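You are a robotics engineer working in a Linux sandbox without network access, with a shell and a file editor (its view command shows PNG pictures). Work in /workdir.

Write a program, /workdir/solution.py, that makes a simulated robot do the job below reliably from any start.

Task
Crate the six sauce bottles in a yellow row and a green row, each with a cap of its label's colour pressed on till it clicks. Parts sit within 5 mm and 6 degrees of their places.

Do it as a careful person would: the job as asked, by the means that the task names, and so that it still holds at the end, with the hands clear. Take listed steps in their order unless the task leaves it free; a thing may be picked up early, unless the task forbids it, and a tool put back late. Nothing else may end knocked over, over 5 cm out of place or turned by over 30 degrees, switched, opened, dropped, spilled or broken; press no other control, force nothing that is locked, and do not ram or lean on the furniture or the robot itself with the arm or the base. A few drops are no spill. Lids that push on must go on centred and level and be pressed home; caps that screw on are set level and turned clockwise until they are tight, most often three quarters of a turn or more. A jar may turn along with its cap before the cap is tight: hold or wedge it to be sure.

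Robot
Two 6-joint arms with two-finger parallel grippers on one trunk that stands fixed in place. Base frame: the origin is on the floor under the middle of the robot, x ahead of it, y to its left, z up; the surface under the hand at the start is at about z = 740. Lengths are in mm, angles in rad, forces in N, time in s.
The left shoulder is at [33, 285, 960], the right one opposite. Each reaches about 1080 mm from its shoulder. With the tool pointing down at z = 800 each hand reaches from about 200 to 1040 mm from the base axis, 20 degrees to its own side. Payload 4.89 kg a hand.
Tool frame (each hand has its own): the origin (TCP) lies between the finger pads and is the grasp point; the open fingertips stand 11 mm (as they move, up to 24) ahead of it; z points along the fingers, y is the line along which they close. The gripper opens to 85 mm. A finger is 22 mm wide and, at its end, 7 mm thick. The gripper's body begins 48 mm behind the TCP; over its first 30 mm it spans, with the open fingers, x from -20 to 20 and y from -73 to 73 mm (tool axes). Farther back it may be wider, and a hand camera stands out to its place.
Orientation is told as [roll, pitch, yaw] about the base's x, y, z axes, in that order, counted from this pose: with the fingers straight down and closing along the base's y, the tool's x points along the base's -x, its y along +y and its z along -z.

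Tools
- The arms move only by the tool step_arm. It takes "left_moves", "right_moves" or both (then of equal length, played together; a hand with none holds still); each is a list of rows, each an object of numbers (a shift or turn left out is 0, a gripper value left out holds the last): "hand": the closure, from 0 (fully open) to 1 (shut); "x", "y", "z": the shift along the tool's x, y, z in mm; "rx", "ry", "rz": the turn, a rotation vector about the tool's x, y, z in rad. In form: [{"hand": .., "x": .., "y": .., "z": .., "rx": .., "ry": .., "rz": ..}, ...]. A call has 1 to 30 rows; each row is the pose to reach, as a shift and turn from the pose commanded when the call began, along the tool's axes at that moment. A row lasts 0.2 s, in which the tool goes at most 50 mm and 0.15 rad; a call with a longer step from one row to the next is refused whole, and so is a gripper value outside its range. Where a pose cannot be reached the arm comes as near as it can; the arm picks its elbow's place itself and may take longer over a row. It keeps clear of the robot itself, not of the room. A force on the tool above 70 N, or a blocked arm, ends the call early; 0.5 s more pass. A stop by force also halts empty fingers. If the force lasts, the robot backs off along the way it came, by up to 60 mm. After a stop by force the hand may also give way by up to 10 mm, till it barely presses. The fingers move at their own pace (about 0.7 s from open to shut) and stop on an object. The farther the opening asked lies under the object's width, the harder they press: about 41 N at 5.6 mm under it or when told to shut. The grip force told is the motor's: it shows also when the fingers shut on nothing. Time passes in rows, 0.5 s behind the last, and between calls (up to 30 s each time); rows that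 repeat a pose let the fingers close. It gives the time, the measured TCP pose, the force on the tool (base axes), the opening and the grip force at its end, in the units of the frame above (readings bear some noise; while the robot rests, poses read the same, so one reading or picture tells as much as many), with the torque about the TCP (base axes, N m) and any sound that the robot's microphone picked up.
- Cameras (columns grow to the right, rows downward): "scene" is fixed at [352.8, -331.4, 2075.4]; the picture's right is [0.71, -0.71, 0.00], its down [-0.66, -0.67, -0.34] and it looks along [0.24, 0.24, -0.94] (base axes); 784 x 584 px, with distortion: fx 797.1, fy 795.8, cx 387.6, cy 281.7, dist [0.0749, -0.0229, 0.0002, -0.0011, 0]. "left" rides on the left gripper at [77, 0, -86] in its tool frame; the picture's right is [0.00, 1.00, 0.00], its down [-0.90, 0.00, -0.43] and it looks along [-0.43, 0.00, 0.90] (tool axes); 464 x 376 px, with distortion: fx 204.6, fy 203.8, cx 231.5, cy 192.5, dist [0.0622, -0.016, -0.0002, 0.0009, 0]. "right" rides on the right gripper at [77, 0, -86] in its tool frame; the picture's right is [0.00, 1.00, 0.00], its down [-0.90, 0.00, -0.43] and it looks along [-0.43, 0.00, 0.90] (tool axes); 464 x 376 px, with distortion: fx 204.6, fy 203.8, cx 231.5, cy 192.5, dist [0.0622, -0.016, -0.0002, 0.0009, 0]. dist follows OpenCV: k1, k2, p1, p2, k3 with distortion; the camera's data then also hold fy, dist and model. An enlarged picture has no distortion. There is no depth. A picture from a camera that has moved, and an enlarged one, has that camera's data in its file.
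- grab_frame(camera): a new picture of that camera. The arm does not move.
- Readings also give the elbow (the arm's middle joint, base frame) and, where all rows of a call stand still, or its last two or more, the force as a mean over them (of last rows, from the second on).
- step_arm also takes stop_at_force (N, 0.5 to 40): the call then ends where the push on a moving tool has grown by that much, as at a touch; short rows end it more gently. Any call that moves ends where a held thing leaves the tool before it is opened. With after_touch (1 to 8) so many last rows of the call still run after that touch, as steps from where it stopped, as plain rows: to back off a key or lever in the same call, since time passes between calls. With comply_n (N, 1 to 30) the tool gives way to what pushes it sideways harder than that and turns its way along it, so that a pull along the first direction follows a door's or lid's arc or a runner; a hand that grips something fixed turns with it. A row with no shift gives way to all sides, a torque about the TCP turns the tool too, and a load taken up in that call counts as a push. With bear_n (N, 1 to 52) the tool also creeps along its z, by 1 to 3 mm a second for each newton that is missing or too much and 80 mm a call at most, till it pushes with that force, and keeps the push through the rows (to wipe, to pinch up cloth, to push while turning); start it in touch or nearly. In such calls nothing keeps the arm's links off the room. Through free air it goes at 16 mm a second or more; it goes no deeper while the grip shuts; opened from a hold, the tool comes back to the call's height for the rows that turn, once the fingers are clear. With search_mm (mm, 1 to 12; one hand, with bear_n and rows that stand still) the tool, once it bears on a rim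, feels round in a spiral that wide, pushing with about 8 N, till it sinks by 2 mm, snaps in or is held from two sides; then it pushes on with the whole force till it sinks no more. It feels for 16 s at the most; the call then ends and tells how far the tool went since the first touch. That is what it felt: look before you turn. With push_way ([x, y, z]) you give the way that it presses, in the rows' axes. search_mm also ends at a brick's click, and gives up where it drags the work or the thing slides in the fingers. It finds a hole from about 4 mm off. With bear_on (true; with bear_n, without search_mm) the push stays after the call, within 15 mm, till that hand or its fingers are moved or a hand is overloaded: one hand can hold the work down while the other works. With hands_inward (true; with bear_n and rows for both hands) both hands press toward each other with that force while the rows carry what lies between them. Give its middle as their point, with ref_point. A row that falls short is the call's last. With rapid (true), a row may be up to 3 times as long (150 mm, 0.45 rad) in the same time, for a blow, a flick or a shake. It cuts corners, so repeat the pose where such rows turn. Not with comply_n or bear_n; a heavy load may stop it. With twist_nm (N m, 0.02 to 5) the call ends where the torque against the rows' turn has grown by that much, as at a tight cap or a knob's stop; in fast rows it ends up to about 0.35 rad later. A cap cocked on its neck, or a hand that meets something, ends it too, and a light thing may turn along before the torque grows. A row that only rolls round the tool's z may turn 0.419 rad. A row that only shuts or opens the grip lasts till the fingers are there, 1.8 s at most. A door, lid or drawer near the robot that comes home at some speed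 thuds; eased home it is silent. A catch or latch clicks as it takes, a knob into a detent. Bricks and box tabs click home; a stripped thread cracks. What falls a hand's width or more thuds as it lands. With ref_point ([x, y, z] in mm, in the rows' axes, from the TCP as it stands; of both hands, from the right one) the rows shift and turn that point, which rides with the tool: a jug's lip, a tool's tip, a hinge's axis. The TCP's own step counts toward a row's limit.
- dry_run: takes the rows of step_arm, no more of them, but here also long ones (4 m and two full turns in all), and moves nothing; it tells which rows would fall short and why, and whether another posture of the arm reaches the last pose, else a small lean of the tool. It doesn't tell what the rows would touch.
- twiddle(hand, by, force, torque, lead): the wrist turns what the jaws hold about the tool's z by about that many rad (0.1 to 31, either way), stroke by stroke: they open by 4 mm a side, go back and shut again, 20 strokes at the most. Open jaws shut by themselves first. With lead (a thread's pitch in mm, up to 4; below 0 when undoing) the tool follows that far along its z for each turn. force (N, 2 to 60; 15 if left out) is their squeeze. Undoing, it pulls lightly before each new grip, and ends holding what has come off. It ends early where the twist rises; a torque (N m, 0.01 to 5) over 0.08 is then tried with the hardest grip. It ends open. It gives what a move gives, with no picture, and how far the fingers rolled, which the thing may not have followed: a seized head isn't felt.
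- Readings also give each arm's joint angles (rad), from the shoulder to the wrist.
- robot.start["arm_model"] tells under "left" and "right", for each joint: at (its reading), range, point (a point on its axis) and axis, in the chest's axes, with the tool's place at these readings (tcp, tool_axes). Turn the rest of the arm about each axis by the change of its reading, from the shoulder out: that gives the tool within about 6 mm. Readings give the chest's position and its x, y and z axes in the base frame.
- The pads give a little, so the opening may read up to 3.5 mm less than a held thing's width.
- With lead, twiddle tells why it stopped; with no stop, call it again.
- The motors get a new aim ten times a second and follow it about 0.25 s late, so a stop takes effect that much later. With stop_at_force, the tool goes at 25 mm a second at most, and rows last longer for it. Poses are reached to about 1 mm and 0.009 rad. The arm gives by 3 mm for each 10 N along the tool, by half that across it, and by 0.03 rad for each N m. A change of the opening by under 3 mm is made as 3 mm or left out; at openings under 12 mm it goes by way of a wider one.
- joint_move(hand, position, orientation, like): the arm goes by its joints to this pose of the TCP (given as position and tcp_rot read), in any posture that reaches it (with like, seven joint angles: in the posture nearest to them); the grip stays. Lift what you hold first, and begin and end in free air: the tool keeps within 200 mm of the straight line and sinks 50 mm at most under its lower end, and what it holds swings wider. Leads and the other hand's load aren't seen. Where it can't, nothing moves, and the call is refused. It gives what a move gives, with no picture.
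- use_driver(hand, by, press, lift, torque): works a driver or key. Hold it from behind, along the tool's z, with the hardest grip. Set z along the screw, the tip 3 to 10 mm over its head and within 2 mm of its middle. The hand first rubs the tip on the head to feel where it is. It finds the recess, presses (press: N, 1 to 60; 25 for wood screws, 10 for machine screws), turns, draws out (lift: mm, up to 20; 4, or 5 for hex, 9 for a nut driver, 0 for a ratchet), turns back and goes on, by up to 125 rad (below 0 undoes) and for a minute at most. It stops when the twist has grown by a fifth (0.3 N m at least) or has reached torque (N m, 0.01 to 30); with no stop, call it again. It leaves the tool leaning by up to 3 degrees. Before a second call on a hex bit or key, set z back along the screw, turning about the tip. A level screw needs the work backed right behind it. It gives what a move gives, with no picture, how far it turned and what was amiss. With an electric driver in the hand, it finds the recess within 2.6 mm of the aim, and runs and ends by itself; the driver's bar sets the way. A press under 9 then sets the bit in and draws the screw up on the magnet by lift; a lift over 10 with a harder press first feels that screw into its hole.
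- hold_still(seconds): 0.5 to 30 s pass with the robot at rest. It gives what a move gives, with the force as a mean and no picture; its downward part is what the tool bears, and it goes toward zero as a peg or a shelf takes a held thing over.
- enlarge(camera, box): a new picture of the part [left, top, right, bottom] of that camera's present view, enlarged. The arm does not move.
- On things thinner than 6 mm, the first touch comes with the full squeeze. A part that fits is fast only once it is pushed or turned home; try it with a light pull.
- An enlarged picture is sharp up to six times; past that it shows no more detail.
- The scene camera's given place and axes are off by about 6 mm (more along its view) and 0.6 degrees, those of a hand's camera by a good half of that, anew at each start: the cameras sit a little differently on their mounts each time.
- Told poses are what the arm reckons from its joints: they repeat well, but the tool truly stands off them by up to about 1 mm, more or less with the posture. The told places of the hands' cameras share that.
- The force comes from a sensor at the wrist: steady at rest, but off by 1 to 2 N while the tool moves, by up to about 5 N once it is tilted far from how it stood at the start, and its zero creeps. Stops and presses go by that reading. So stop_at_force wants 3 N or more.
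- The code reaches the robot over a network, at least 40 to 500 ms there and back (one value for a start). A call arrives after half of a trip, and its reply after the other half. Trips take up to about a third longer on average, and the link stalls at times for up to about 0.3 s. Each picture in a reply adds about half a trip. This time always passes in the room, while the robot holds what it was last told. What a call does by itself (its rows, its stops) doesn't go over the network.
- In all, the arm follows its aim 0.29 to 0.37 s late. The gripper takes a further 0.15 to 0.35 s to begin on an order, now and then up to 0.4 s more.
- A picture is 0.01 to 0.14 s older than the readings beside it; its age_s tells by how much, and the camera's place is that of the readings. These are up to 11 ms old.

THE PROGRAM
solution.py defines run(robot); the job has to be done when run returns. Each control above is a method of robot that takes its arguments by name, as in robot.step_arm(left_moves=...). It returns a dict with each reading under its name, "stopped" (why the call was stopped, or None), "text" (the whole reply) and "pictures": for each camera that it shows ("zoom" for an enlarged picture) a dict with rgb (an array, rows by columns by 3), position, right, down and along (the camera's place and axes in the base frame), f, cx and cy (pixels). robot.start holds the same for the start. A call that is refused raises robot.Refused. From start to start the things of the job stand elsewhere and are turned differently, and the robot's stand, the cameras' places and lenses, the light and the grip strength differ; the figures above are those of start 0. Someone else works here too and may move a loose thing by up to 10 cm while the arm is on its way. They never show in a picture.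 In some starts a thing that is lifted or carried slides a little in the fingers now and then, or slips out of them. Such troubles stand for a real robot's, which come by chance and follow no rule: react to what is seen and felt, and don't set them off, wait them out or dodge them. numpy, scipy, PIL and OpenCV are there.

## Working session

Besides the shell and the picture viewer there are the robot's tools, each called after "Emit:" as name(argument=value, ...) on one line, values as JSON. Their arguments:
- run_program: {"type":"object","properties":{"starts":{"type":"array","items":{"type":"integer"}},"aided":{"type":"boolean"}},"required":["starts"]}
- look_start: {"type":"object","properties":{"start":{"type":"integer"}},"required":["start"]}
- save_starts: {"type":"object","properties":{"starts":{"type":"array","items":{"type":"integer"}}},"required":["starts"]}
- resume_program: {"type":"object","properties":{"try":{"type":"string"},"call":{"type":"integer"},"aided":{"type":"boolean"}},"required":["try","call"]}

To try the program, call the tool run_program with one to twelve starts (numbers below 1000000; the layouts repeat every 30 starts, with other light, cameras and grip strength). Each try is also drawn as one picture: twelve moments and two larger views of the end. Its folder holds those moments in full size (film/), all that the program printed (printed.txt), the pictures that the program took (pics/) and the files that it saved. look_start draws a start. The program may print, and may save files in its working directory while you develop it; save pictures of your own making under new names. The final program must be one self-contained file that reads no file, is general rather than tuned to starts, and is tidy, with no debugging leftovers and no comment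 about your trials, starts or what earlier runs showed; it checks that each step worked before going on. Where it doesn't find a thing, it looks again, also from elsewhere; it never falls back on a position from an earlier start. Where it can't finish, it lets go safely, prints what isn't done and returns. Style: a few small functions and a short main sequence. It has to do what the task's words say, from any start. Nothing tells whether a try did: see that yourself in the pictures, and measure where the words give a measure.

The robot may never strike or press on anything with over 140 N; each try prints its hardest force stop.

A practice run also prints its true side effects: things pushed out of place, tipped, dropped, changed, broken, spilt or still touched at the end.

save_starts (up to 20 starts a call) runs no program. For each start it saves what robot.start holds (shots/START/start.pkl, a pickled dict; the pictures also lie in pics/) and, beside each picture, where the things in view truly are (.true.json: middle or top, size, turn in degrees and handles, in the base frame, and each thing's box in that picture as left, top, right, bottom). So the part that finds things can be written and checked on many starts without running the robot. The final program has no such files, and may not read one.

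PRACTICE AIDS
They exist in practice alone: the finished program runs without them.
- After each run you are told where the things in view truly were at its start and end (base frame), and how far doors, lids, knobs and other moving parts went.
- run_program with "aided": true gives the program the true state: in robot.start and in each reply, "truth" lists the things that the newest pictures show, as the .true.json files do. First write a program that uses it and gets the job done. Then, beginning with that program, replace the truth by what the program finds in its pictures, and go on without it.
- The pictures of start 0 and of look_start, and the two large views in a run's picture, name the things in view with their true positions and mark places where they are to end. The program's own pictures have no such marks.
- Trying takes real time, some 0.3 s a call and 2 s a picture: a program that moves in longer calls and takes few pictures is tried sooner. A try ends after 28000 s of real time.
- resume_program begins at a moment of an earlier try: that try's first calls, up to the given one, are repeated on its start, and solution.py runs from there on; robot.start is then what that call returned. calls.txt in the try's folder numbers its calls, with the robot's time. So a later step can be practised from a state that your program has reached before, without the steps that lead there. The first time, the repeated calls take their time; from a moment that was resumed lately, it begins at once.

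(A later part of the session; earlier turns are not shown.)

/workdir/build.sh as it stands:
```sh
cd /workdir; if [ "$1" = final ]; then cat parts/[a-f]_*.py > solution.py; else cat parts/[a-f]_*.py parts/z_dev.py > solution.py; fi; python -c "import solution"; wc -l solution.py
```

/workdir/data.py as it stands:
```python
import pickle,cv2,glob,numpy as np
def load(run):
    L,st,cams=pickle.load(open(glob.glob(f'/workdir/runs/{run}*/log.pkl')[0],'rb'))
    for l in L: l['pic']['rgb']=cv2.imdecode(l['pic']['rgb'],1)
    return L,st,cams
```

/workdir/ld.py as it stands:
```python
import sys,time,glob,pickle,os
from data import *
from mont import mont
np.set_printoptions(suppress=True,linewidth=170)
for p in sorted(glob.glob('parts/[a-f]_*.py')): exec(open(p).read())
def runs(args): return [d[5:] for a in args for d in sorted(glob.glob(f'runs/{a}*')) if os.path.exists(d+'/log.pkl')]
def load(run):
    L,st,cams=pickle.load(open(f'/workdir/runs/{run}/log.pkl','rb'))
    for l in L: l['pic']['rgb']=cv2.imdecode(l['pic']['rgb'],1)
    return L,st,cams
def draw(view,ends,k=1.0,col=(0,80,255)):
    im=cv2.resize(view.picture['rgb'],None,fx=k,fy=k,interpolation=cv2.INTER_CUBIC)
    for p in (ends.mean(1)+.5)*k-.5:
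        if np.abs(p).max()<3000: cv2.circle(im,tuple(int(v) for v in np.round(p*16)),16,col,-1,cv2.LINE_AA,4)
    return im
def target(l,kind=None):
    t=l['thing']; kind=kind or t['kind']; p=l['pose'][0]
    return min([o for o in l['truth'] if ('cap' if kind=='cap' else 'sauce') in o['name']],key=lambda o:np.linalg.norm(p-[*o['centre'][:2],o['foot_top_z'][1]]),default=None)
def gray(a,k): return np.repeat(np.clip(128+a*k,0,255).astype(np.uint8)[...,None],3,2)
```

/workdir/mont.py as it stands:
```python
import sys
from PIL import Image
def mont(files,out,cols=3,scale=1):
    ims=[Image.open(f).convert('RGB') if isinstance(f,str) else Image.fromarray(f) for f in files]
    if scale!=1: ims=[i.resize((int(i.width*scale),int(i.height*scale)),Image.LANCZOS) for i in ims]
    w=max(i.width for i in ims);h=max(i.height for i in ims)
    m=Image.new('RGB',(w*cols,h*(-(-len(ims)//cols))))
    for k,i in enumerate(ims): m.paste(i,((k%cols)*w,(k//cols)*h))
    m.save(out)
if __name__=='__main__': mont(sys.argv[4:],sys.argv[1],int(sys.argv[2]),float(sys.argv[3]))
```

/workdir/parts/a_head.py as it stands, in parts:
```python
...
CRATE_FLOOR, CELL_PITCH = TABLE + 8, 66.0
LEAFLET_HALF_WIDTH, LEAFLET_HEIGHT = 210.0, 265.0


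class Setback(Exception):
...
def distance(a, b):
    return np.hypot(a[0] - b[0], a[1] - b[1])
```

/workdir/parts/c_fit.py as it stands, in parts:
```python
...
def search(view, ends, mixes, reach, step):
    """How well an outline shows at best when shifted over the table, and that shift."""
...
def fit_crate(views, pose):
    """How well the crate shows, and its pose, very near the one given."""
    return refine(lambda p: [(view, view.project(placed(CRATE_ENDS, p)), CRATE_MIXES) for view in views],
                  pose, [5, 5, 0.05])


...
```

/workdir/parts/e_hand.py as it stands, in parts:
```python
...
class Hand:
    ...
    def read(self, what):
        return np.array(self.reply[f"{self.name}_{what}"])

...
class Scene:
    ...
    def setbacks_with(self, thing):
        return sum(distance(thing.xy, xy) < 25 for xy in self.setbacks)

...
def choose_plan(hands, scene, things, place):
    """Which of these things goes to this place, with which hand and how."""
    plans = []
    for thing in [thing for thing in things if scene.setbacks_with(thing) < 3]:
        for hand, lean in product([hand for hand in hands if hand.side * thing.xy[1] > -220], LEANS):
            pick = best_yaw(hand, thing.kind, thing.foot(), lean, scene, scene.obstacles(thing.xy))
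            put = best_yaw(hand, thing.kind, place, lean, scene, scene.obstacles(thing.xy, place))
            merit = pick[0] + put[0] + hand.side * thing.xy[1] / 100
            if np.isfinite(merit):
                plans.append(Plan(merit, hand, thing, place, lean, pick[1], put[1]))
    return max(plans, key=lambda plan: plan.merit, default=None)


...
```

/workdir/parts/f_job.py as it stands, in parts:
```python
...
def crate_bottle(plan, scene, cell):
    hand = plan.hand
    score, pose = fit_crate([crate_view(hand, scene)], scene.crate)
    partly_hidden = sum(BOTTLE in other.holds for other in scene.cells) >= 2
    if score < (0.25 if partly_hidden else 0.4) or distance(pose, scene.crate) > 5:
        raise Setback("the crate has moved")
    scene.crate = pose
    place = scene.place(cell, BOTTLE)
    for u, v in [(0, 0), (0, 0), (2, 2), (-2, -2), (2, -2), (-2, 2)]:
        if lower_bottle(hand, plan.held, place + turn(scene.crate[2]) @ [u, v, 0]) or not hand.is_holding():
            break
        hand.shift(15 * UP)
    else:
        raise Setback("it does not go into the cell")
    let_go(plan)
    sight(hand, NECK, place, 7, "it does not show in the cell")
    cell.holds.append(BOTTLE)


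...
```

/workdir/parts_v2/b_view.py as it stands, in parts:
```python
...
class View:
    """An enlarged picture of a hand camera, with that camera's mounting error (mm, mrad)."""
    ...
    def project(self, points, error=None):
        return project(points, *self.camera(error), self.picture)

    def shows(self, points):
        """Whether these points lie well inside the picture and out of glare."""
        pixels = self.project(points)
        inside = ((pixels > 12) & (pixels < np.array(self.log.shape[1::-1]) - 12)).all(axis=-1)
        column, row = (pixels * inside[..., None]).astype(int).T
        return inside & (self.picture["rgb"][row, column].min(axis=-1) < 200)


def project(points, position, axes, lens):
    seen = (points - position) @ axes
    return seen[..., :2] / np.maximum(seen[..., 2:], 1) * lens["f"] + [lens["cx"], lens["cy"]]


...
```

Emit:
run_program(starts=[128,124,120,101], aided=true)

```text
start 128: the program ran to its end; ended at 467 s after 295 calls; force stops 0; side effects: none; picture: runs/022_start128/film.png
truly, at the start (base frame, mm): bottle crate middle [643.0, -19.0, 781.0], turned -87.0 degrees; yellow label sauce bottle middle [661.0, 322.0, 830.0], turned 22.0 degrees; yellow label sauce bottle middle [508.0, -401.0, 830.0], turned -90.0 degrees; yellow label sauce bottle middle [648.0, 199.0, 830.0], turned 172.0 degrees; green label sauce bottle middle [696.0, -219.0, 830.0], turned 93.0 degrees; green label sauce bottle middle [404.0, 170.0, 830.0], turned 113.0 degrees; green label sauce bottle middle [397.0, -211.0, 830.0], turned -98.0 degrees; yellow bottle cap middle [568.0, 193.0, 748.0], turned -47.0 degrees; yellow bottle cap middle [477.0, -44.0, 748.0], turned -77.0 degrees; yellow bottle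 cap middle [372.0, 79.0, 748.0], turned -45.0 degrees; green bottle cap middle [507.0, -170.0, 748.0], turned -179.0 degrees; green bottle cap middle [587.0, -270.0, 748.0], turned -24.0 degrees; green bottle cap middle [406.0, -114.0, 748.0], turned -144.0 degrees; leaflet middle [891.0, -78.0, 873.0], turned -99.0 degrees
truly, at the end (base frame, mm): bottle crate middle [643.0, -19.0, 781.0], turned -87.0 degrees; yellow label sauce bottle middle [609.0, -20.0, 838.0], turned -3.0 degrees; yellow label sauce bottle middle [614.0, -86.0, 838.0], turned -61.0 degrees; yellow label sauce bottle middle [606.0, 47.0, 838.0], turned 159.0 degrees; green label sauce bottle middle [680.0, -84.0, 838.0], turned 103.0 degrees; green label sauce bottle middle [676.0, -17.0, 838.0], turned 95.0 degrees; green label sauce bottle middle [671.0, 49.0, 838.0], turned -80.0 degrees; yellow bottle cap middle [614.0, -86.0, 923.0], turned -64.0 degrees; yellow bottle cap middle [606.0, 47.0, 923.0], turned -79.0 degrees; yellow bottle cap middle [609.0, -20.0, 923.0], turned -36.0 degrees; green bottle cap middle [676.0, -17.0, 923.0], turned -160.0 degrees; green bottle cap middle [680.0, -84.0, 923.0], turned 17.0 degrees; green bottle cap middle [671.0, 49.0, 923.0], turned -135.0 degrees

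start 124: the program ran to its end; ended at 701 s after 340 calls; force stops 0; side effects: none; picture: runs/022_start124/film.png
truly, at the start (base frame, mm): bottle crate middle [611.0, 44.0, 781.0], turned 97.0 degrees; yellow label sauce bottle middle [696.0, 292.0, 830.0], turned 136.0 degrees; yellow label sauce bottle middle [570.0, -255.0, 830.0], turned -7.0 degrees; yellow label sauce bottle middle [838.0, 394.0, 830.0], turned 108.0 degrees; green label sauce bottle middle [372.0, -160.0, 830.0], turned -132.0 degrees; green label sauce bottle middle [509.0, 413.0, 830.0], turned 161.0 degrees; green label sauce bottle middle [386.0, 30.0, 830.0], turned 158.0 degrees; yellow bottle cap middle [597.0, 224.0, 748.0], turned -18.0 degrees; yellow bottle cap middle [459.0, -133.0, 748.0], turned 64.0 degrees; yellow bottle cap middle [731.0, 93.0, 748.0], turned 0.0 degrees; green bottle cap middle [398.0, 222.0, 748.0], turned 94.0 degrees; green bottle cap middle [474.0, 204.0, 748.0], turned -165.0 degrees; green bottle cap middle [744.0, -303.0, 748.0], turned -142.0 degrees; leaflet middle [907.0, 27.0, 873.0], turned -94.0 degrees
truly, at the end (base frame, mm): bottle crate middle [611.0, 44.0, 781.0], turned 97.0 degrees; yellow label sauce bottle middle [578.0, 41.0, 838.0], turned 112.0 degrees; yellow label sauce bottle middle [570.0, 104.0, 838.0], turned 23.0 degrees; yellow label sauce bottle middle [586.0, -25.0, 838.0], turned 85.0 degrees; green label sauce bottle middle [644.0, 46.0, 838.0], turned -96.0 degrees; green label sauce bottle middle [652.0, -16.0, 838.0], turned 128.0 degrees; green label sauce bottle middle [635.0, 115.0, 838.0], turned 164.0 degrees; yellow bottle cap middle [578.0, 41.0, 923.0], turned 11.0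 degrees; yellow bottle cap middle [586.0, -25.0, 923.0], turned 80.0 degrees; yellow bottle cap middle [570.0, 104.0, 923.0], turned 114.0 degrees; green bottle cap middle [652.0, -16.0, 923.0], turned 74.0 degrees; green bottle cap middle [644.0, 46.0, 923.0], turned 176.0 degrees; green bottle cap middle [635.0, 115.0, 923.0], turned -147.0 degrees

start 120: the program ran to its end; ended at 523 s after 297 calls; force stops 0; side effects: none; picture: runs/022_start120/film.png
truly, at the start (base frame, mm): bottle crate middle [752.0, -21.0, 781.0], turned -14.0 degrees; yellow label sauce bottle middle [760.0, 387.0, 830.0], turned 141.0 degrees; yellow label sauce bottle middle [759.0, -189.0, 830.0], turned -141.0 degrees; yellow label sauce bottle middle [711.0, 187.0, 830.0], turned -3.0 degrees; green label sauce bottle middle [565.0, -335.0, 830.0], turned 119.0 degrees; green label sauce bottle middle [838.0, 198.0, 830.0], turned 84.0 degrees; green label sauce bottle middle [742.0, -315.0, 830.0], turned 179.0 degrees; yellow bottle cap middle [505.0, 109.0, 748.0], turned -52.0 degrees; yellow bottle cap middle [548.0, -180.0, 748.0], turned 2.0 degrees; yellow bottle cap middle [648.0, -206.0, 748.0], turned -5.0 degrees; green bottle cap middle [489.0, 30.0, 748.0], turned -40.0 degrees; green bottle cap middle [577.0, -117.0, 748.0], turned -159.0 degrees; green bottle cap middle [833.0, -293.0, 748.0], turned -153.0 degrees
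truly, at the end (base frame, mm): bottle crate middle [752.0, -21.0, 781.0], turned -14.0 degrees; yellow label sauce bottle middle [744.0, -51.0, 838.0], turned 79.0 degrees; yellow label sauce bottle middle [808.0, -69.0, 838.0], turned -119.0 degrees; yellow label sauce bottle middle [680.0, -37.0, 838.0], turned -36.0 degrees; green label sauce bottle middle [823.0, -6.0, 838.0], turned 138.0 degrees; green label sauce bottle middle [760.0, 12.0, 838.0], turned 70.0 degrees; green label sauce bottle middle [695.0, 26.0, 838.0], turned -175.0 degrees; yellow bottle cap middle [680.0, -37.0, 923.0], turned -70.0 degrees; yellow bottle cap middle [744.0, -51.0, 923.0], turned 3.0 degrees; yellow bottle cap middle [808.0, -69.0, 923.0], turned -1.0 degrees; green bottle cap middle [695.0, 26.0, 923.0], turned -30.0 degrees; green bottle cap middle [760.0, 12.0, 923.0], turned -158.0 degrees; green bottle cap middle [823.0, -6.0, 923.0], turned -133.0 degrees

start 101: the program ran to its end; ended at 510 s after 329 calls; force stops 0; side effects: none; picture: runs/022_start101/film.png
truly, at the start (base frame, mm): bottle crate middle [752.0, 9.0, 781.0], turned 12.0 degrees; yellow label sauce bottle middle [570.0, 414.0, 830.0], turned 51.0 degrees; yellow label sauce bottle middle [730.0, -139.0, 830.0], turned -174.0 degrees; yellow label sauce bottle middle [615.0, 302.0, 830.0], turned -171.0 degrees; green label sauce bottle middle [552.0, 24.0, 830.0], turned -88.0 degrees; green label sauce bottle middle [469.0, 296.0, 830.0], turned 19.0 degrees; green label sauce bottle middle [547.0, -88.0, 830.0], turned -42.0 degrees; yellow bottle cap middle [701.0, 399.0, 748.0], turned 140.0 degrees; yellow bottle cap middle [782.0, 198.0, 748.0],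 turned 72.0 degrees; yellow bottle cap middle [865.0, -166.0, 748.0], turned -4.0 degrees; green bottle cap middle [798.0, 305.0, 748.0], turned -111.0 degrees; green bottle cap middle [714.0, 199.0, 748.0], turned -140.0 degrees; green bottle cap middle [566.0, 149.0, 748.0], turned 21.0 degrees
truly, at the end (base frame, mm): bottle crate middle [752.0, 9.0, 781.0], turned 12.0 degrees; yellow label sauce bottle middle [810.0, 57.0, 838.0], turned 12.0 degrees; yellow label sauce bottle middle [681.0, 28.0, 838.0], turned -146.0 degrees; yellow label sauce bottle middle [745.0, 42.0, 838.0], turned 172.0 degrees; green label sauce bottle middle [694.0, -37.0, 838.0], turned -99.0 degrees; green label sauce bottle middle [822.0, -9.0, 838.0], turned 7.0 degrees; green label sauce bottle middle [758.0, -24.0, 838.0], turned -47.0 degrees; yellow bottle cap middle [810.0, 57.0, 923.0], turned 116.0 degrees; yellow bottle cap middle [745.0, 42.0, 923.0], turned 61.0 degrees; yellow bottle cap middle [681.0, 28.0, 923.0], turned 32.0 degrees; green bottle cap middle [822.0, -9.0, 923.0], turned -131.0 degrees; green bottle cap middle [758.0, -24.0, 923.0], turned -153.0 degrees; green bottle cap middle [694.0, -37.0, 923.0], turned 56.0 degrees
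```

```bash
cd /workdir; sh build.sh final; cmp solution.py solution_v3.py && echo "final restored"; python rep.py 022; for r in 124 101; do grep -B6 -A2 "^Setback" runs/022_start$r/printed.txt | cut -c1-210; done; grep -h "close_on.* o 2[0-9]" runs/022_start128/printed.txt | cut -c1-120
```

```text
974 solution.py
final restored
022_start101 table 0.02/96.6 held 0.64/3.1 neck 0.66/1.4 cap 0.74/1.8 slide 0 tilt 3.4 n6 rate 0.19 rate 0.90 flet 0.47 merit 34 snaps p30,p30,p30,p30,p30,p30 p50:0
      Setback with a green cap: it has moved.
022_start120 table 0.64/1.6 held 0.65/2.0 neck 0.77/1.8 cap 0.88/1.6 slide -7 tilt 1.7 n6 rate 0.32 rate 0.89 flet 0.40 merit 34 snaps p30,p30,p30,p30,p30,p30 p50:0
022_start124 table 0.57/1.7 held 0.39/2.1 neck 0.66/1.5 cap 0.77/1.2 slide -5 tilt 2.0 n6 rate 0.24 rate 0.81 flet 0.43 merit 30 snaps p30,p30,p30,p30,p30,p30 p50:0
          carry r 224.1 [ 744.3 -303.7 1000.4] [0.    0.004 0.167] F [-0.5 -0.6 -0.9] o 0.0 27.1  stopped in row 8 (right hand): the held thing left the too
      Setback with a green cap: it is not in the fingers.
022_start128 table 0.82/1.0 held 0.67/1.6 neck 0.76/0.9 cap 0.78/1.4 slide -2 tilt 1.7 n6 rate 0.42 rate 0.91 flet 0.42 merit 35 snaps p30,p30,p30,p30,p30,p30 p50:0
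    pick r 214.5 [ 744.6 -304.4  810.6] [0.    0.004 0.167] F [0.4 0.6 0.5] o 50.3 0.0   
   locate #40 0.93 [ 745.1 -303.6  740. ] true [744.0, -303.0, 748.0] [740.0, 756.0] tilt 0 err [ 1.1 -0.6]
    close_on r 218.1 [ 745.3 -303.5  765.9] [0.    0.004 0.167] F [ 0.1  0.  -0.7] o 50.3 0.0   
    close_on r 220.0 [ 745.3 -303.7  766.2] [0.    0.004 0.167] F [ 0.2 -0.1 -0.3] o 35.5 37.6   
    carry r 221.4 [ 745.1 -303.6  795.8] [0.    0.004 0.167] F [ 0.5 -0.1 -0.7] o 35.5 37.6   
    carry r 224.1 [ 744.3 -303.7 1000.4] [0.    0.004 0.167] F [-0.5 -0.6 -0.9] o 0.0 27.1  stopped in row 8 (right hand): the held thing left the tool; the commanded pose is now the measured one thud
Setback with a green cap: it is not in the fingers.
    free_hand r 225.9 [ 744.4 -303.7 1000.2] [0.    0.004 0.167] F [-0.2 -0.4 -0.9] o 50.0 0.1   
    park r 230.2 [ 399.6 -399.9 1150.1] [ 0.    -0.005  0.002] F [ 0.2  0.8 -0.1] o 50.0 0.1   
   locate HOLLOW #49 -0.00 [564.5 148.1 740. ] true [566.0, 149.0, 748.0] [740.0, 756.0] tilt 0 err [-1.5 -0.9]
    pick l 233.2 [566.1 149.6 810.6] [ 0.002 -0.002 -0.499] F [ 0.6 -0.2 -0.2] o 50.5 0.1   
   locate #50 0.02 [560.  146.2 740. ] true [631.0, 135.0, 748.0] [740.0, 757.0] tilt 0 err [-71.   11.2]
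    sight l 234.2 [565.9 149.5 830.4] [ 0.002 -0.003 -0.499] F [ 0.7  0.4 -0.5] o 50.5 0.1   
   locate #51 0.04 [558.9 141.2 740. ] true [655.0, 131.0, 748.0] [740.0, 756.0] tilt 0 err [-96.1  10.2]
    sight l 235.3 [565.7 149.4 850.6] [ 0.002 -0.002 -0.499] F [ 0.8  0.4 -0.5] o 50.5 0.1   
Setback with a green cap: it has moved.
    free_hand l 236.2 [565.7 149.4 850.7] [ 0.002 -0.002 -0.499] F [ 0.9  0.6 -0.6] o 50.5 0.0   
    free_hand l 238.1 [ 565.7  149.6 1000.2] [ 0.002 -0.002 -0.499] F [ 0.7  0.1 -0.7] o 50.5 0.0   
    close_on r 61.1 [ 696.7 -219.   922.2] [-0.003  0.     0.311] F [-0.8 -0.3 -0.1] o 26.5 30.6   
    close_on l 95.3 [403.2 169.7 922.4] [ 0.002  0.004 -0.625] F [0.4 0.2 0.2] o 26.9 30.7   
    close_on r 131.2 [ 397.4 -210.9  921.5] [-0.002  0.002  0.55 ] F [ 0.2 -0.6  0.5] o 26.9 31.0   
    close_on r 268.3 [ 509.1 -401.2  921.8] [ 0.003 -0.003  0.047] F [0.7 0.3 0.4] o 26.9 31.1   
    close_on l 303.9 [661.1 322.1 921.7] [ 0.005 -0.136 -0.16 ] F [-0.3 -1.2  0. ] o 26.9 30.7   
    close_on l 335.7 [646.6 199.4 921.5] [-0.003 -0.14  -0.363] F [ 0.5 -0.9  0.1] o 26.9 30.7   
```

```bash
cd /workdir; cat > ev_margin.py <<'EOF'
import glob,re,numpy as np
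S={}
for d in sorted(glob.glob('runs/01[2-9]_*')+glob.glob('runs/02*')):
    L=open(d+'/printed.txt').read().split('\n'); n=0
    for a,b in zip(L,L[1:]):
        if 'fit_crate' in b and a.strip().startswith('carry'):
            S.setdefault(n,[]).append((float(b.split()[1]),d[5:]))
        if b.strip().startswith('locate ') and re.search(r' 748\. *\] true',b) and a.strip().startswith(('let_go',)): n+=1
for n,v in sorted(S.items()): print(n,len(v),sorted(v)[:4],np.median([x[0] for x in v]))
EOF
python ev_margin.py; grep -h "^Setback\|^Looking\|^Not" runs/01[2-9]_*/printed.txt runs/02*/printed.txt | sed 's/green\|yellow//' | sort | uniq -c | sort -rn
```

```text
0 37 [(0.58, '017_start0'), (0.58, '022_start101'), (0.59, '013_start0'), (0.6, '022_start120')] 0.83
1 37 [(0.58, '022_start120'), (0.59, '017_start0'), (0.61, '013_start0'), (0.62, '022_start101')] 0.73
2 37 [(0.32, '022_start101'), (0.42, '015_start17'), (0.43, '012_start18'), (0.46, '012_start17')] 0.63
3 37 [(0.4, '017_start26'), (0.46, '012_start18'), (0.47, '022_start101'), (0.48, '012_start26')] 0.58
4 37 [(0.29, '013_start1'), (0.36, '012_start26'), (0.37, '019_start26'), (0.37, '022_start124')] 0.52
5 36 [(0.29, '012_start17'), (0.32, '022_start120'), (0.34, '015_start17'), (0.37, '012_start22')] 0.435
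    152 Setback with a  cap: it found no way there; nothing moved.
     73 Setback with a  cap: it is not where it was.
     29 Setback with a  cap: test drop.
     28 Not done: a cell of the  row has no cap.
     23 Setback with a  cap: it has moved.
     12 Setback with a  cap: it does not go over the mouth.
     10 Setback with a  bottle: it is not in the fingers.
      7 Not done: a cell of the  row has no bottle.
      4 Setback with a  cap: it is not in the fingers.
      2 Setback with a  bottle: it is not where it was.
      1 Setback with a  cap: the right hand did not get where it was sent.
      1 Setback with a  cap: the left hand did not get where it was sent.
      1 Setback with a  cap: it has the other colour.
      1 Not finished: it is not in the fingers.
```

```bash
cd /workdir; cat > ev_crate.py <<'EOF'
exec(open('ld.py').read())
rng=np.random.default_rng(1); G={};B={}
for run in runs(['012','015','019','022']):
    L,st,_=load(run); n=0
    for l in L:
        if l['tag'][:2]==['crate_view','crate_bottle']:
            t=[t for t in l['truth'] if 'crate' in t['name']][0]; pose=np.r_[t['centre'][:2],np.radians(t['yaw'])]
            v=View(l['pic'],l['error']); s,p=fit_crate([v],pose); G.setdefault(min(n,5),[]).append((s,distance(p,pose)))
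            for k in range(6):
                a=rng.uniform(0,6.28); q=p+np.r_[rng.uniform(20,100)*np.array([np.cos(a),np.sin(a)]),rng.uniform(-.1,.1)]
                s,r=fit_crate([v],q); B.setdefault(min(n,5),[]).append(s if distance(r,q)<=5 else -1)
            n+=1
for n in G:
    g=np.array(G[n]);b=np.array(B[n]); print(n,len(g),'good min %.2f mean %.2f sd %.2f maxd %.1f'%(g[:,0].min(),g[:,0].mean(),g[:,0].std(),g[:,1].max()),'moved passes at .1/.15/.2/.25/.3/.4:',[(b>t).mean().round(2) for t in(.1,.15,.2,.25,.3,.4)])
EOF
python ev_crate.py
```

```text
0 25 good min 0.58 mean 0.81 sd 0.08 maxd 2.6 moved passes at .1/.15/.2/.25/.3/.4: [np.float64(0.25), np.float64(0.15), np.float64(0.11), np.float64(0.07), np.float64(0.07), np.float64(0.01)]
1 25 good min 0.58 mean 0.71 sd 0.06 maxd 2.4 moved passes at .1/.15/.2/.25/.3/.4: [np.float64(0.2), np.float64(0.12), np.float64(0.09), np.float64(0.07), np.float64(0.05), np.float64(0.0)]
2 25 good min 0.32 mean 0.59 sd 0.13 maxd 2.6 moved passes at .1/.15/.2/.25/.3/.4: [np.float64(0.19), np.float64(0.08), np.float64(0.04), np.float64(0.03), np.float64(0.02), np.float64(0.0)]
3 25 good min 0.46 mean 0.57 sd 0.06 maxd 2.4 moved passes at .1/.15/.2/.25/.3/.4: [np.float64(0.21), np.float64(0.07), np.float64(0.05), np.float64(0.03), np.float64(0.02), np.float64(0.0)]
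4 25 good min 0.36 mean 0.51 sd 0.07 maxd 2.1 moved passes at .1/.15/.2/.25/.3/.4: [np.float64(0.29), np.float64(0.16), np.float64(0.09), np.float64(0.06), np.float64(0.01), np.float64(0.0)]
5 25 good min 0.31 mean 0.42 sd 0.05 maxd 2.2 moved passes at .1/.15/.2/.25/.3/.4: [np.float64(0.25), np.float64(0.11), np.float64(0.02), np.float64(0.0), np.float64(0.0), np.float64(0.0)]
```

```bash
cd /workdir; sed -i 's/score < (0.25 if partly_hidden else 0.4)/score < (0.2 if partly_hidden else 0.4)/' parts/f_job.py; cat > t.py <<'EOF'
exec(open('ld.py').read())
L,st,_=load('017_start1')
print([t for t in L[108]['truth'] if t['tilt']>45 and 'sauce' in t['name']])
c=np.array([529,-186,768.]); ims=[]
for k in range(92,110):
    v=View(L[k]['pic'],L[k]['error']); p=v.project(c)
    if k<108 and v.shows(c[None])[0]:
        x,y=p.astype(int); im=np.pad(v.picture['rgb'],((90,90),(90,90),(0,0)))[y:y+180,x:x+180]; ims.append(cv2.resize(im,None,fx=2,fy=2,interpolation=cv2.INTER_CUBIC))
    elif k>=108: ims.append(cv2.resize(v.picture['rgb'],(360,295)))
mont(ims,'v/m.png',4,0.85)
EOF
python t.py; grep -n "side effects" -r runs/017_start1/*.txt | head -2
```

```text
[{'name': 'yellow label sauce bottle', 'centre': [529.0, -186.0, 768.0], 'size': [57.0, 57.0, 180.0], 'yaw': -174.0, 'tilt': 90, 'foot_top_z': [732.0, 805.0]}]
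```

View /workdir/v/m.png

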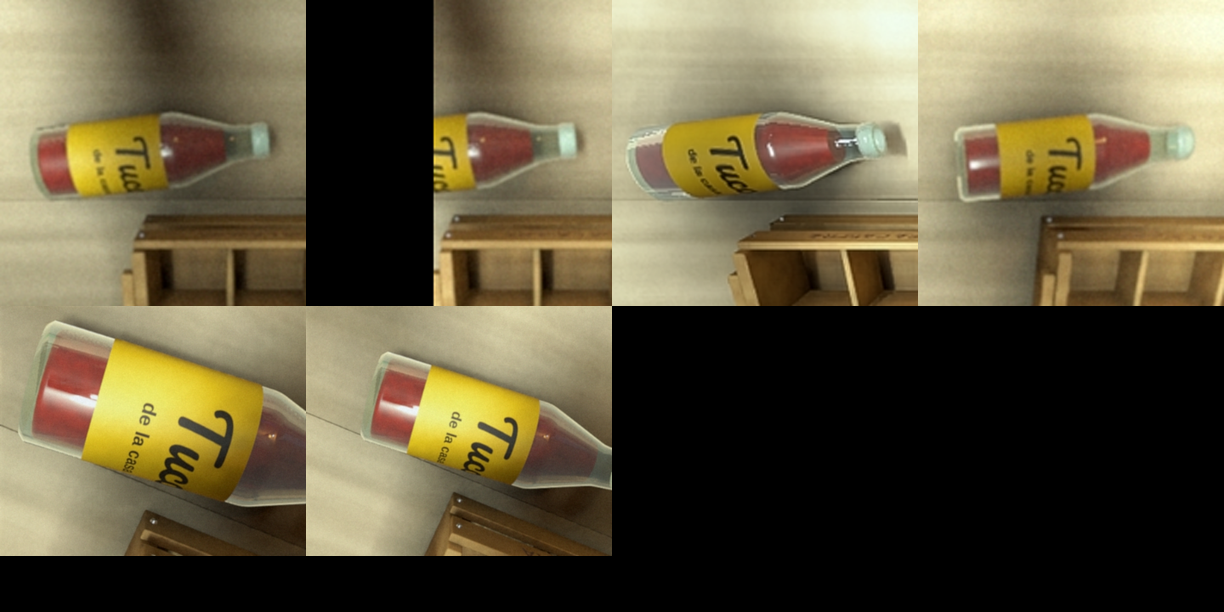

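```bash
cd /workdir; sh build.sh final; python - <<'EOF'
import ast,re,collections
src=open('solution.py').read(); t=ast.parse(src)
used=collections.Counter([n.id for n in ast.walk(t) if isinstance(n,ast.Name) and isinstance(n.ctx,ast.Load)]+[n.attr for n in ast.walk(t) if isinstance(n,ast.Attribute) and isinstance(n.ctx,ast.Load)])
defs=[n.name for n in ast.walk(t) if isinstance(n,(ast.FunctionDef,ast.ClassDef))]+[n.id for n in ast.walk(t) if isinstance(n,ast.Name) and isinstance(n.ctx,ast.Store)]+[a.asname or a.name for n in ast.walk(t) if isinstance(n,(ast.Import,ast.ImportFrom)) for a in n.names]+[a.arg for n in ast.walk(t) if isinstance(n,ast.arguments) for a in n.args]
print('unused:',sorted({d for d in defs if not used[d]}))
print('longest:',sorted(((n.end_lineno-n.lineno+1,n.name) for n in ast.walk(t) if isinstance(n,ast.FunctionDef)),reverse=True)[:5])
print('max line',max(map(len,src.split('\n'))), [l for l in src.split('\n') if re.search(r'trial |debug|truth|open\(|pickle|layout|TODO',l)])
EOF
sed -n '/the steps/,$p' solution.py
```

```text
974 solution.py
unused: ['_', '__init__', 'run']
longest: [(24, 'turn_over'), (20, 'explore'), (19, 'cap_bottle'), (18, 'transfer'), (18, 'measure_crate')]
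max line 120 ['            return np.concatenate([*gaps, (trial - start) / spreads])']
# ---------------------------------------------------------------- the steps

def sight(hand, outline, foot, reach, complaint):
    """Where the foot of a thing is, seen close up; if it does not show, seen from higher up."""
    radius, heights = np.linalg.norm(outline[0][..., :2], axis=-1).max(), outline[0][..., 2]
    for margin in (5, 25):
        view = hand.view_of(foot, radius + reach + margin, heights.min(), heights.max())
        score, seen = locate(view, outline, foot, reach)
        if score > 0.45:
            return seen, view
        hand.shift(20 * UP)
    raise Setback(complaint)


def check_grip(hand, kind):
    if not hand.is_holding() or abs(hand.read("opening") - kind.grip_width) > 4:
        raise Setback("it is not in the fingers")


def close_on(hand, kind, foot, position):
    """Moves gently to this position and grips; gives the thing's foot in the tool's frame."""
    if hand.shift(position - hand.pose()[0], pace=15, stop_at_force=8):
        raise Setback("the fingers met something")
    hand.grip(0)
    check_grip(hand, kind)
    position, axes = hand.pose()
    return (foot - position) @ axes * [1, 0, 1]


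def pick(plan):
    """Grips the thing on the table, once two looks agree on its place; tells if it lay on its top."""
    hand, thing, kind = plan.hand, plan.thing, plan.thing.kind
    axes = orientation(plan.pick_yaw, plan.lean)
    hand.go(np.r_[grip_position(kind, thing.foot(), axes)[:2], TRAVEL_HEIGHT], axes)
    hand.grip(READY_OPENING)
    first, high = sight(hand, kind.outline, thing.foot(), 10, "it is not where it was")
    upturned = kind is CAP and locate(high, CAP_HOLLOW, first, 2)[0] > 0.6
    hand.shift(grip_position(kind, first, axes) + 45 * UP - hand.pose()[0])
    foot, low = sight(hand, kind.outline, first, 8, "it has moved")
    if distance(first, foot) > 3:
        raise Setback("it has moved")
    if colour_of([high, low], kind, foot) not in (thing.colour, None):
        raise Setback("it has the other colour")
    thing.xy, plan.held = foot[:2], close_on(hand, kind, foot, grip_position(kind, foot, axes))
    return upturned


def turn_over(plan, taker, scene):
    """Holds an upturned cap out level for the other hand, which grips it from its top and goes on."""
    giver, obstacles = plan.hand, scene.obstacles(plan.place)
    _, yaw, lean = max((*best_yaw(taker, CAP, plan.place, lean, scene, obstacles), lean) for lean in LEANS)
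    giving = Rotation.from_euler("ZX", giver.side * np.radians([35, -90])).as_matrix()
    taking = Rotation.from_euler("ZY", np.radians([-55 * giver.side, 90])).as_matrix()
    outward, axes = taking @ UP, taking @ orientation(0, lean)
    giver.park()
    check_grip(giver, CAP)
    giver.go(HANDOVER, giving @ orientation(0, plan.lean))
    check_grip(giver, CAP)
    foot = giver.point(plan.held) - CAP.height * outward
    position = foot + CAP.grip_height * outward - CAP.grip_ahead * axes[:, 2]
    taker.grip(READY_OPENING)
    try:
        taker.go(position + 80 * outward, axes)
        held = close_on(taker, CAP, foot, position)
        giver.grip(READY_OPENING)
        plan.hand, plan.lean, plan.held, plan.place_yaw = taker, lean, held, yaw
    finally:
        if plan.hand is giver:
            taker.grip(READY_OPENING)
        taker.shift(80 * outward)
        park([taker, giver])


def carry(plan, place, yaw):
    """Lifts the held thing clear of all others and brings it over this place."""
    hand, kind, axes = plan.hand, plan.thing.kind, orientation(yaw, plan.lean)
    hand.shift(30 * UP)
    check_grip(hand, kind)
    hand.rise_to(kind.carry)
    check_grip(hand, kind)
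    hand.go(np.r_[(place - axes @ plan.held)[:2], kind.carry], axes)
    check_grip(hand, kind)


def let_go(plan):
    plan.hand.grip(READY_OPENING)
    plan.held = None
    plan.hand.shift(50 * UP)


def set_down(plan):
    """Lowers the held thing till it stands, and lets it go."""
    if plan.hand.is_holding():
        plan.hand.shift((TABLE - 8 - plan.hand.point(plan.held)[2]) * UP, pace=15, stop_at_force=5)
    let_go(plan)


def free_hand(plan):
    """After a setback: what the hand still holds is set down where it was taken."""
    hand = plan.hand
    if plan.held is not None and hand.is_holding():
        with suppress(Setback):
            carry(plan, plan.thing.foot(), plan.pick_yaw)
            hand.shift(plan.thing.foot() + 28 * UP - hand.point(plan.held))
        set_down(plan)
    hand.grip(READY_OPENING)
    hand.rise_to(TRAVEL_HEIGHT)


def lay_aside(plan, scene):
    plan.hand.shift(plan.place + 28 * UP - plan.hand.point(plan.held))
    set_down(plan)
    foot, _ = sight(plan.hand, CAP.outline, plan.place, 8, "it is not where it was laid")
    scene.loose.append(Thing(CAP, plan.thing.colour, foot[:2]))


def lower_bottle(hand, held, place):
    """Lowers the held bottle into a cell till it stands; tells whether it got to the floor."""
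    if hand.shift(place + 92 * UP - hand.point(held), stop_at_force=7):
        return False
    foot = hand.point(held)
    score, seen = locate_held_bottle(hand.view_of(foot, 32, 0, 190), foot)
    slip = seen - foot if score > 0.3 else np.zeros(3)
    hand.shift((place - foot - slip) * [1, 1, 0])
    touched = hand.shift(-104 * UP, stop_at_force=7)
    return bool(touched) and hand.point(held)[2] + slip[2] < place[2] + 12


def crate_bottle(plan, scene, cell):
    hand = plan.hand
    score, pose = fit_crate([crate_view(hand, scene)], scene.crate)
    partly_hidden = sum(BOTTLE in other.holds for other in scene.cells) >= 2
    if score < (0.2 if partly_hidden else 0.4) or distance(pose, scene.crate) > 5:
        raise Setback("the crate has moved")
    scene.crate = pose
    place = scene.place(cell, BOTTLE)
    for u, v in [(0, 0), (0, 0), (2, 2), (-2, -2), (2, -2), (-2, 2)]:
        if lower_bottle(hand, plan.held, place + turn(scene.crate[2]) @ [u, v, 0]) or not hand.is_holding():
            break
        hand.shift(15 * UP)
    else:
        raise Setback("it does not go into the cell")
    let_go(plan)
    sight(hand, NECK, place, 7, "it does not show in the cell")
    cell.holds.append(BOTTLE)


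def lower_cap(hand, held, bottle):
    """Sets the held cap on the bottle's neck; tells whether it went over the mouth."""
    seat = (CAP.seat - BOTTLE.seat) * UP
    hand.shift(bottle + seat + 65 * UP - hand.point(held))
    bottle, _ = sight(hand, NECK, bottle, 7, "no open bottle shows in the cell")
    hand.shift(bottle + seat + 24 * UP - hand.point(held))
    touched = hand.shift(-32 * UP, pace=4, stop_at_force=5)
    return bool(touched) and hand.point(held)[2] < CAP.seat + 8


def press_cap(hand, cap, lean):
    """Presses on the middle of a cap with the shut fingertips; tells whether it sank home."""
    tip = np.array([11 * np.sign(lean), 0, 24])
    down = [float(part) for part in -UP @ hand.pose()[1]]
    hand.grip(0)
    hand.shift(cap + (CAP.height + 8) * UP - hand.point(tip))
    hand.shift(-14 * UP, pace=2, stop_at_force=5)
    touch = hand.point(tip)[2]
    for force in (30, 50):
        hand.step([row([0, 0, 0])] * 7, bear_n=force, push_way=down)
        sunk = touch - hand.point(tip)[2] > 1.0
        if sunk and hand.clicked:
            break
    hand.shift(65 * UP)
    return sunk or hand.clicked


def cap_bottle(plan, scene, cell):
    hand = plan.hand
    hand.clicked = False
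    for _ in range(3):
        if lower_cap(hand, plan.held, scene.place(cell, BOTTLE)) or not hand.is_holding():
            break
        hand.shift(15 * UP)
    else:
        raise Setback("it does not go over the mouth")
    cap = np.r_[hand.point(plan.held)[:2], CAP.seat]
    let_go(plan)
    pressed = False
    for _ in range(3):
        cap, _ = sight(hand, CAP.outline, cap, 5, "it is not on the bottle")
        if pressed:
            break
        pressed = press_cap(hand, cap, plan.lean)
    cell.holds.append(CAP)
    cell.pressed = pressed


def transfer(hands, scene, plan, finish, *details):
    """Brings a thing over its place and finishes there; after a setback, takes stock anew."""
    other = hands[plan.hand is hands[0]]
    other.park()
    scene.loose.remove(plan.thing)
    try:
        if pick(plan):
            turn_over(plan, other, scene)
        carry(plan, plan.place, plan.place_yaw)
        finish(plan, scene, *details)
        plan.hand.rise_to(TRAVEL_HEIGHT)
    except (Setback, plan.hand.robot.Refused) as setback:
        print(f"Setback with a {plan.thing.colour} {plan.thing.kind.name}: {setback}.")
        free_hand(plan)
        scene.setbacks.append(plan.thing.xy)
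        if len(scene.setbacks) > 12:
            raise Setback("too much goes wrong") from setback
        take_stock(hands, scene, attempt=scene.setbacks_with(plan.thing) - 1)


def rescue_caps(hands, scene):
    """While the crate is empty: caps that its bottles would hem in are laid out in the open."""
    for _ in scene.cells:
        caps = [thing for thing in scene.loose if thing.kind is CAP and gets_hemmed_in(hands, scene, thing)]
        plan = caps and choose_plan(hands, scene, caps, scene.open_spot(np.sign(caps[0].xy[1])))
        if not plan:
            break
        transfer(hands, scene, plan, lay_aside)


def fill_crate(hands, scene):
    for colour, kind, cell in product(("green", "yellow"), (BOTTLE, CAP), scene.cells):
        while cell.colour == colour and cell.needs() is kind:
            things = [thing for thing in scene.loose if (thing.kind, thing.colour) == (kind, colour)]
            plan = choose_plan(hands, scene, things, scene.place(cell, kind))
            if not plan:
                break
            transfer(hands, scene, plan, crate_bottle if kind is BOTTLE else cap_bottle, cell)


def run(robot):
    hands, scene = [Hand(robot, "left"), Hand(robot, "right")], Scene()
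    try:
        explore(hands, scene)
        rescue_caps(hands, scene)
        fill_crate(hands, scene)
        if scene.wanted([]):
            take_stock(hands, scene, attempt=0)
            fill_crate(hands, scene)
        park(hands)
    except (Setback, robot.Refused) as trouble:
        print(f"Not finished: {trouble}.")
    for cell in scene.cells:
        if not cell.pressed:
            lack = f"has no {cell.needs().name}" if cell.needs() else "has a cap that did not click"
            print(f"Not done: a cell of the {cell.colour} row {lack}.")
```

```bash
cd /workdir; python - <<'EOF'
def sub(path, old, new):
    s=open(path).read(); assert s.count(old)==1,(path,old,s.count(old)); open(path,'w').write(s.replace(old,new))
sub('parts/e_hand.py','scene.setbacks_with(thing) < 3]','scene.setbacks_with(thing) < SETBACKS_EACH]')
sub('parts/f_job.py','len(scene.setbacks) > 12:','len(scene.setbacks) > SETBACKS_IN_ALL:')
sub('parts/a_head.py','LEAFLET_HALF_WIDTH, LEAFLET_HEIGHT = 210.0, 265.0\n','LEAFLET_HALF_WIDTH, LEAFLET_HEIGHT = 210.0, 265.0\nSETBACKS_EACH, SETBACKS_IN_ALL = 5, 15           # after so many, a thing or the job is given up\n')
sub('parts/f_job.py','''    for _ in scene.cells:
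        caps''','''    for _ in range(len(scene.cells)):
        caps''')
EOF
sh build.sh final; cp solution.py solution_v4.py; python ev_hem.py | grep -c MISSING
```

```text
975 solution.py
0
```

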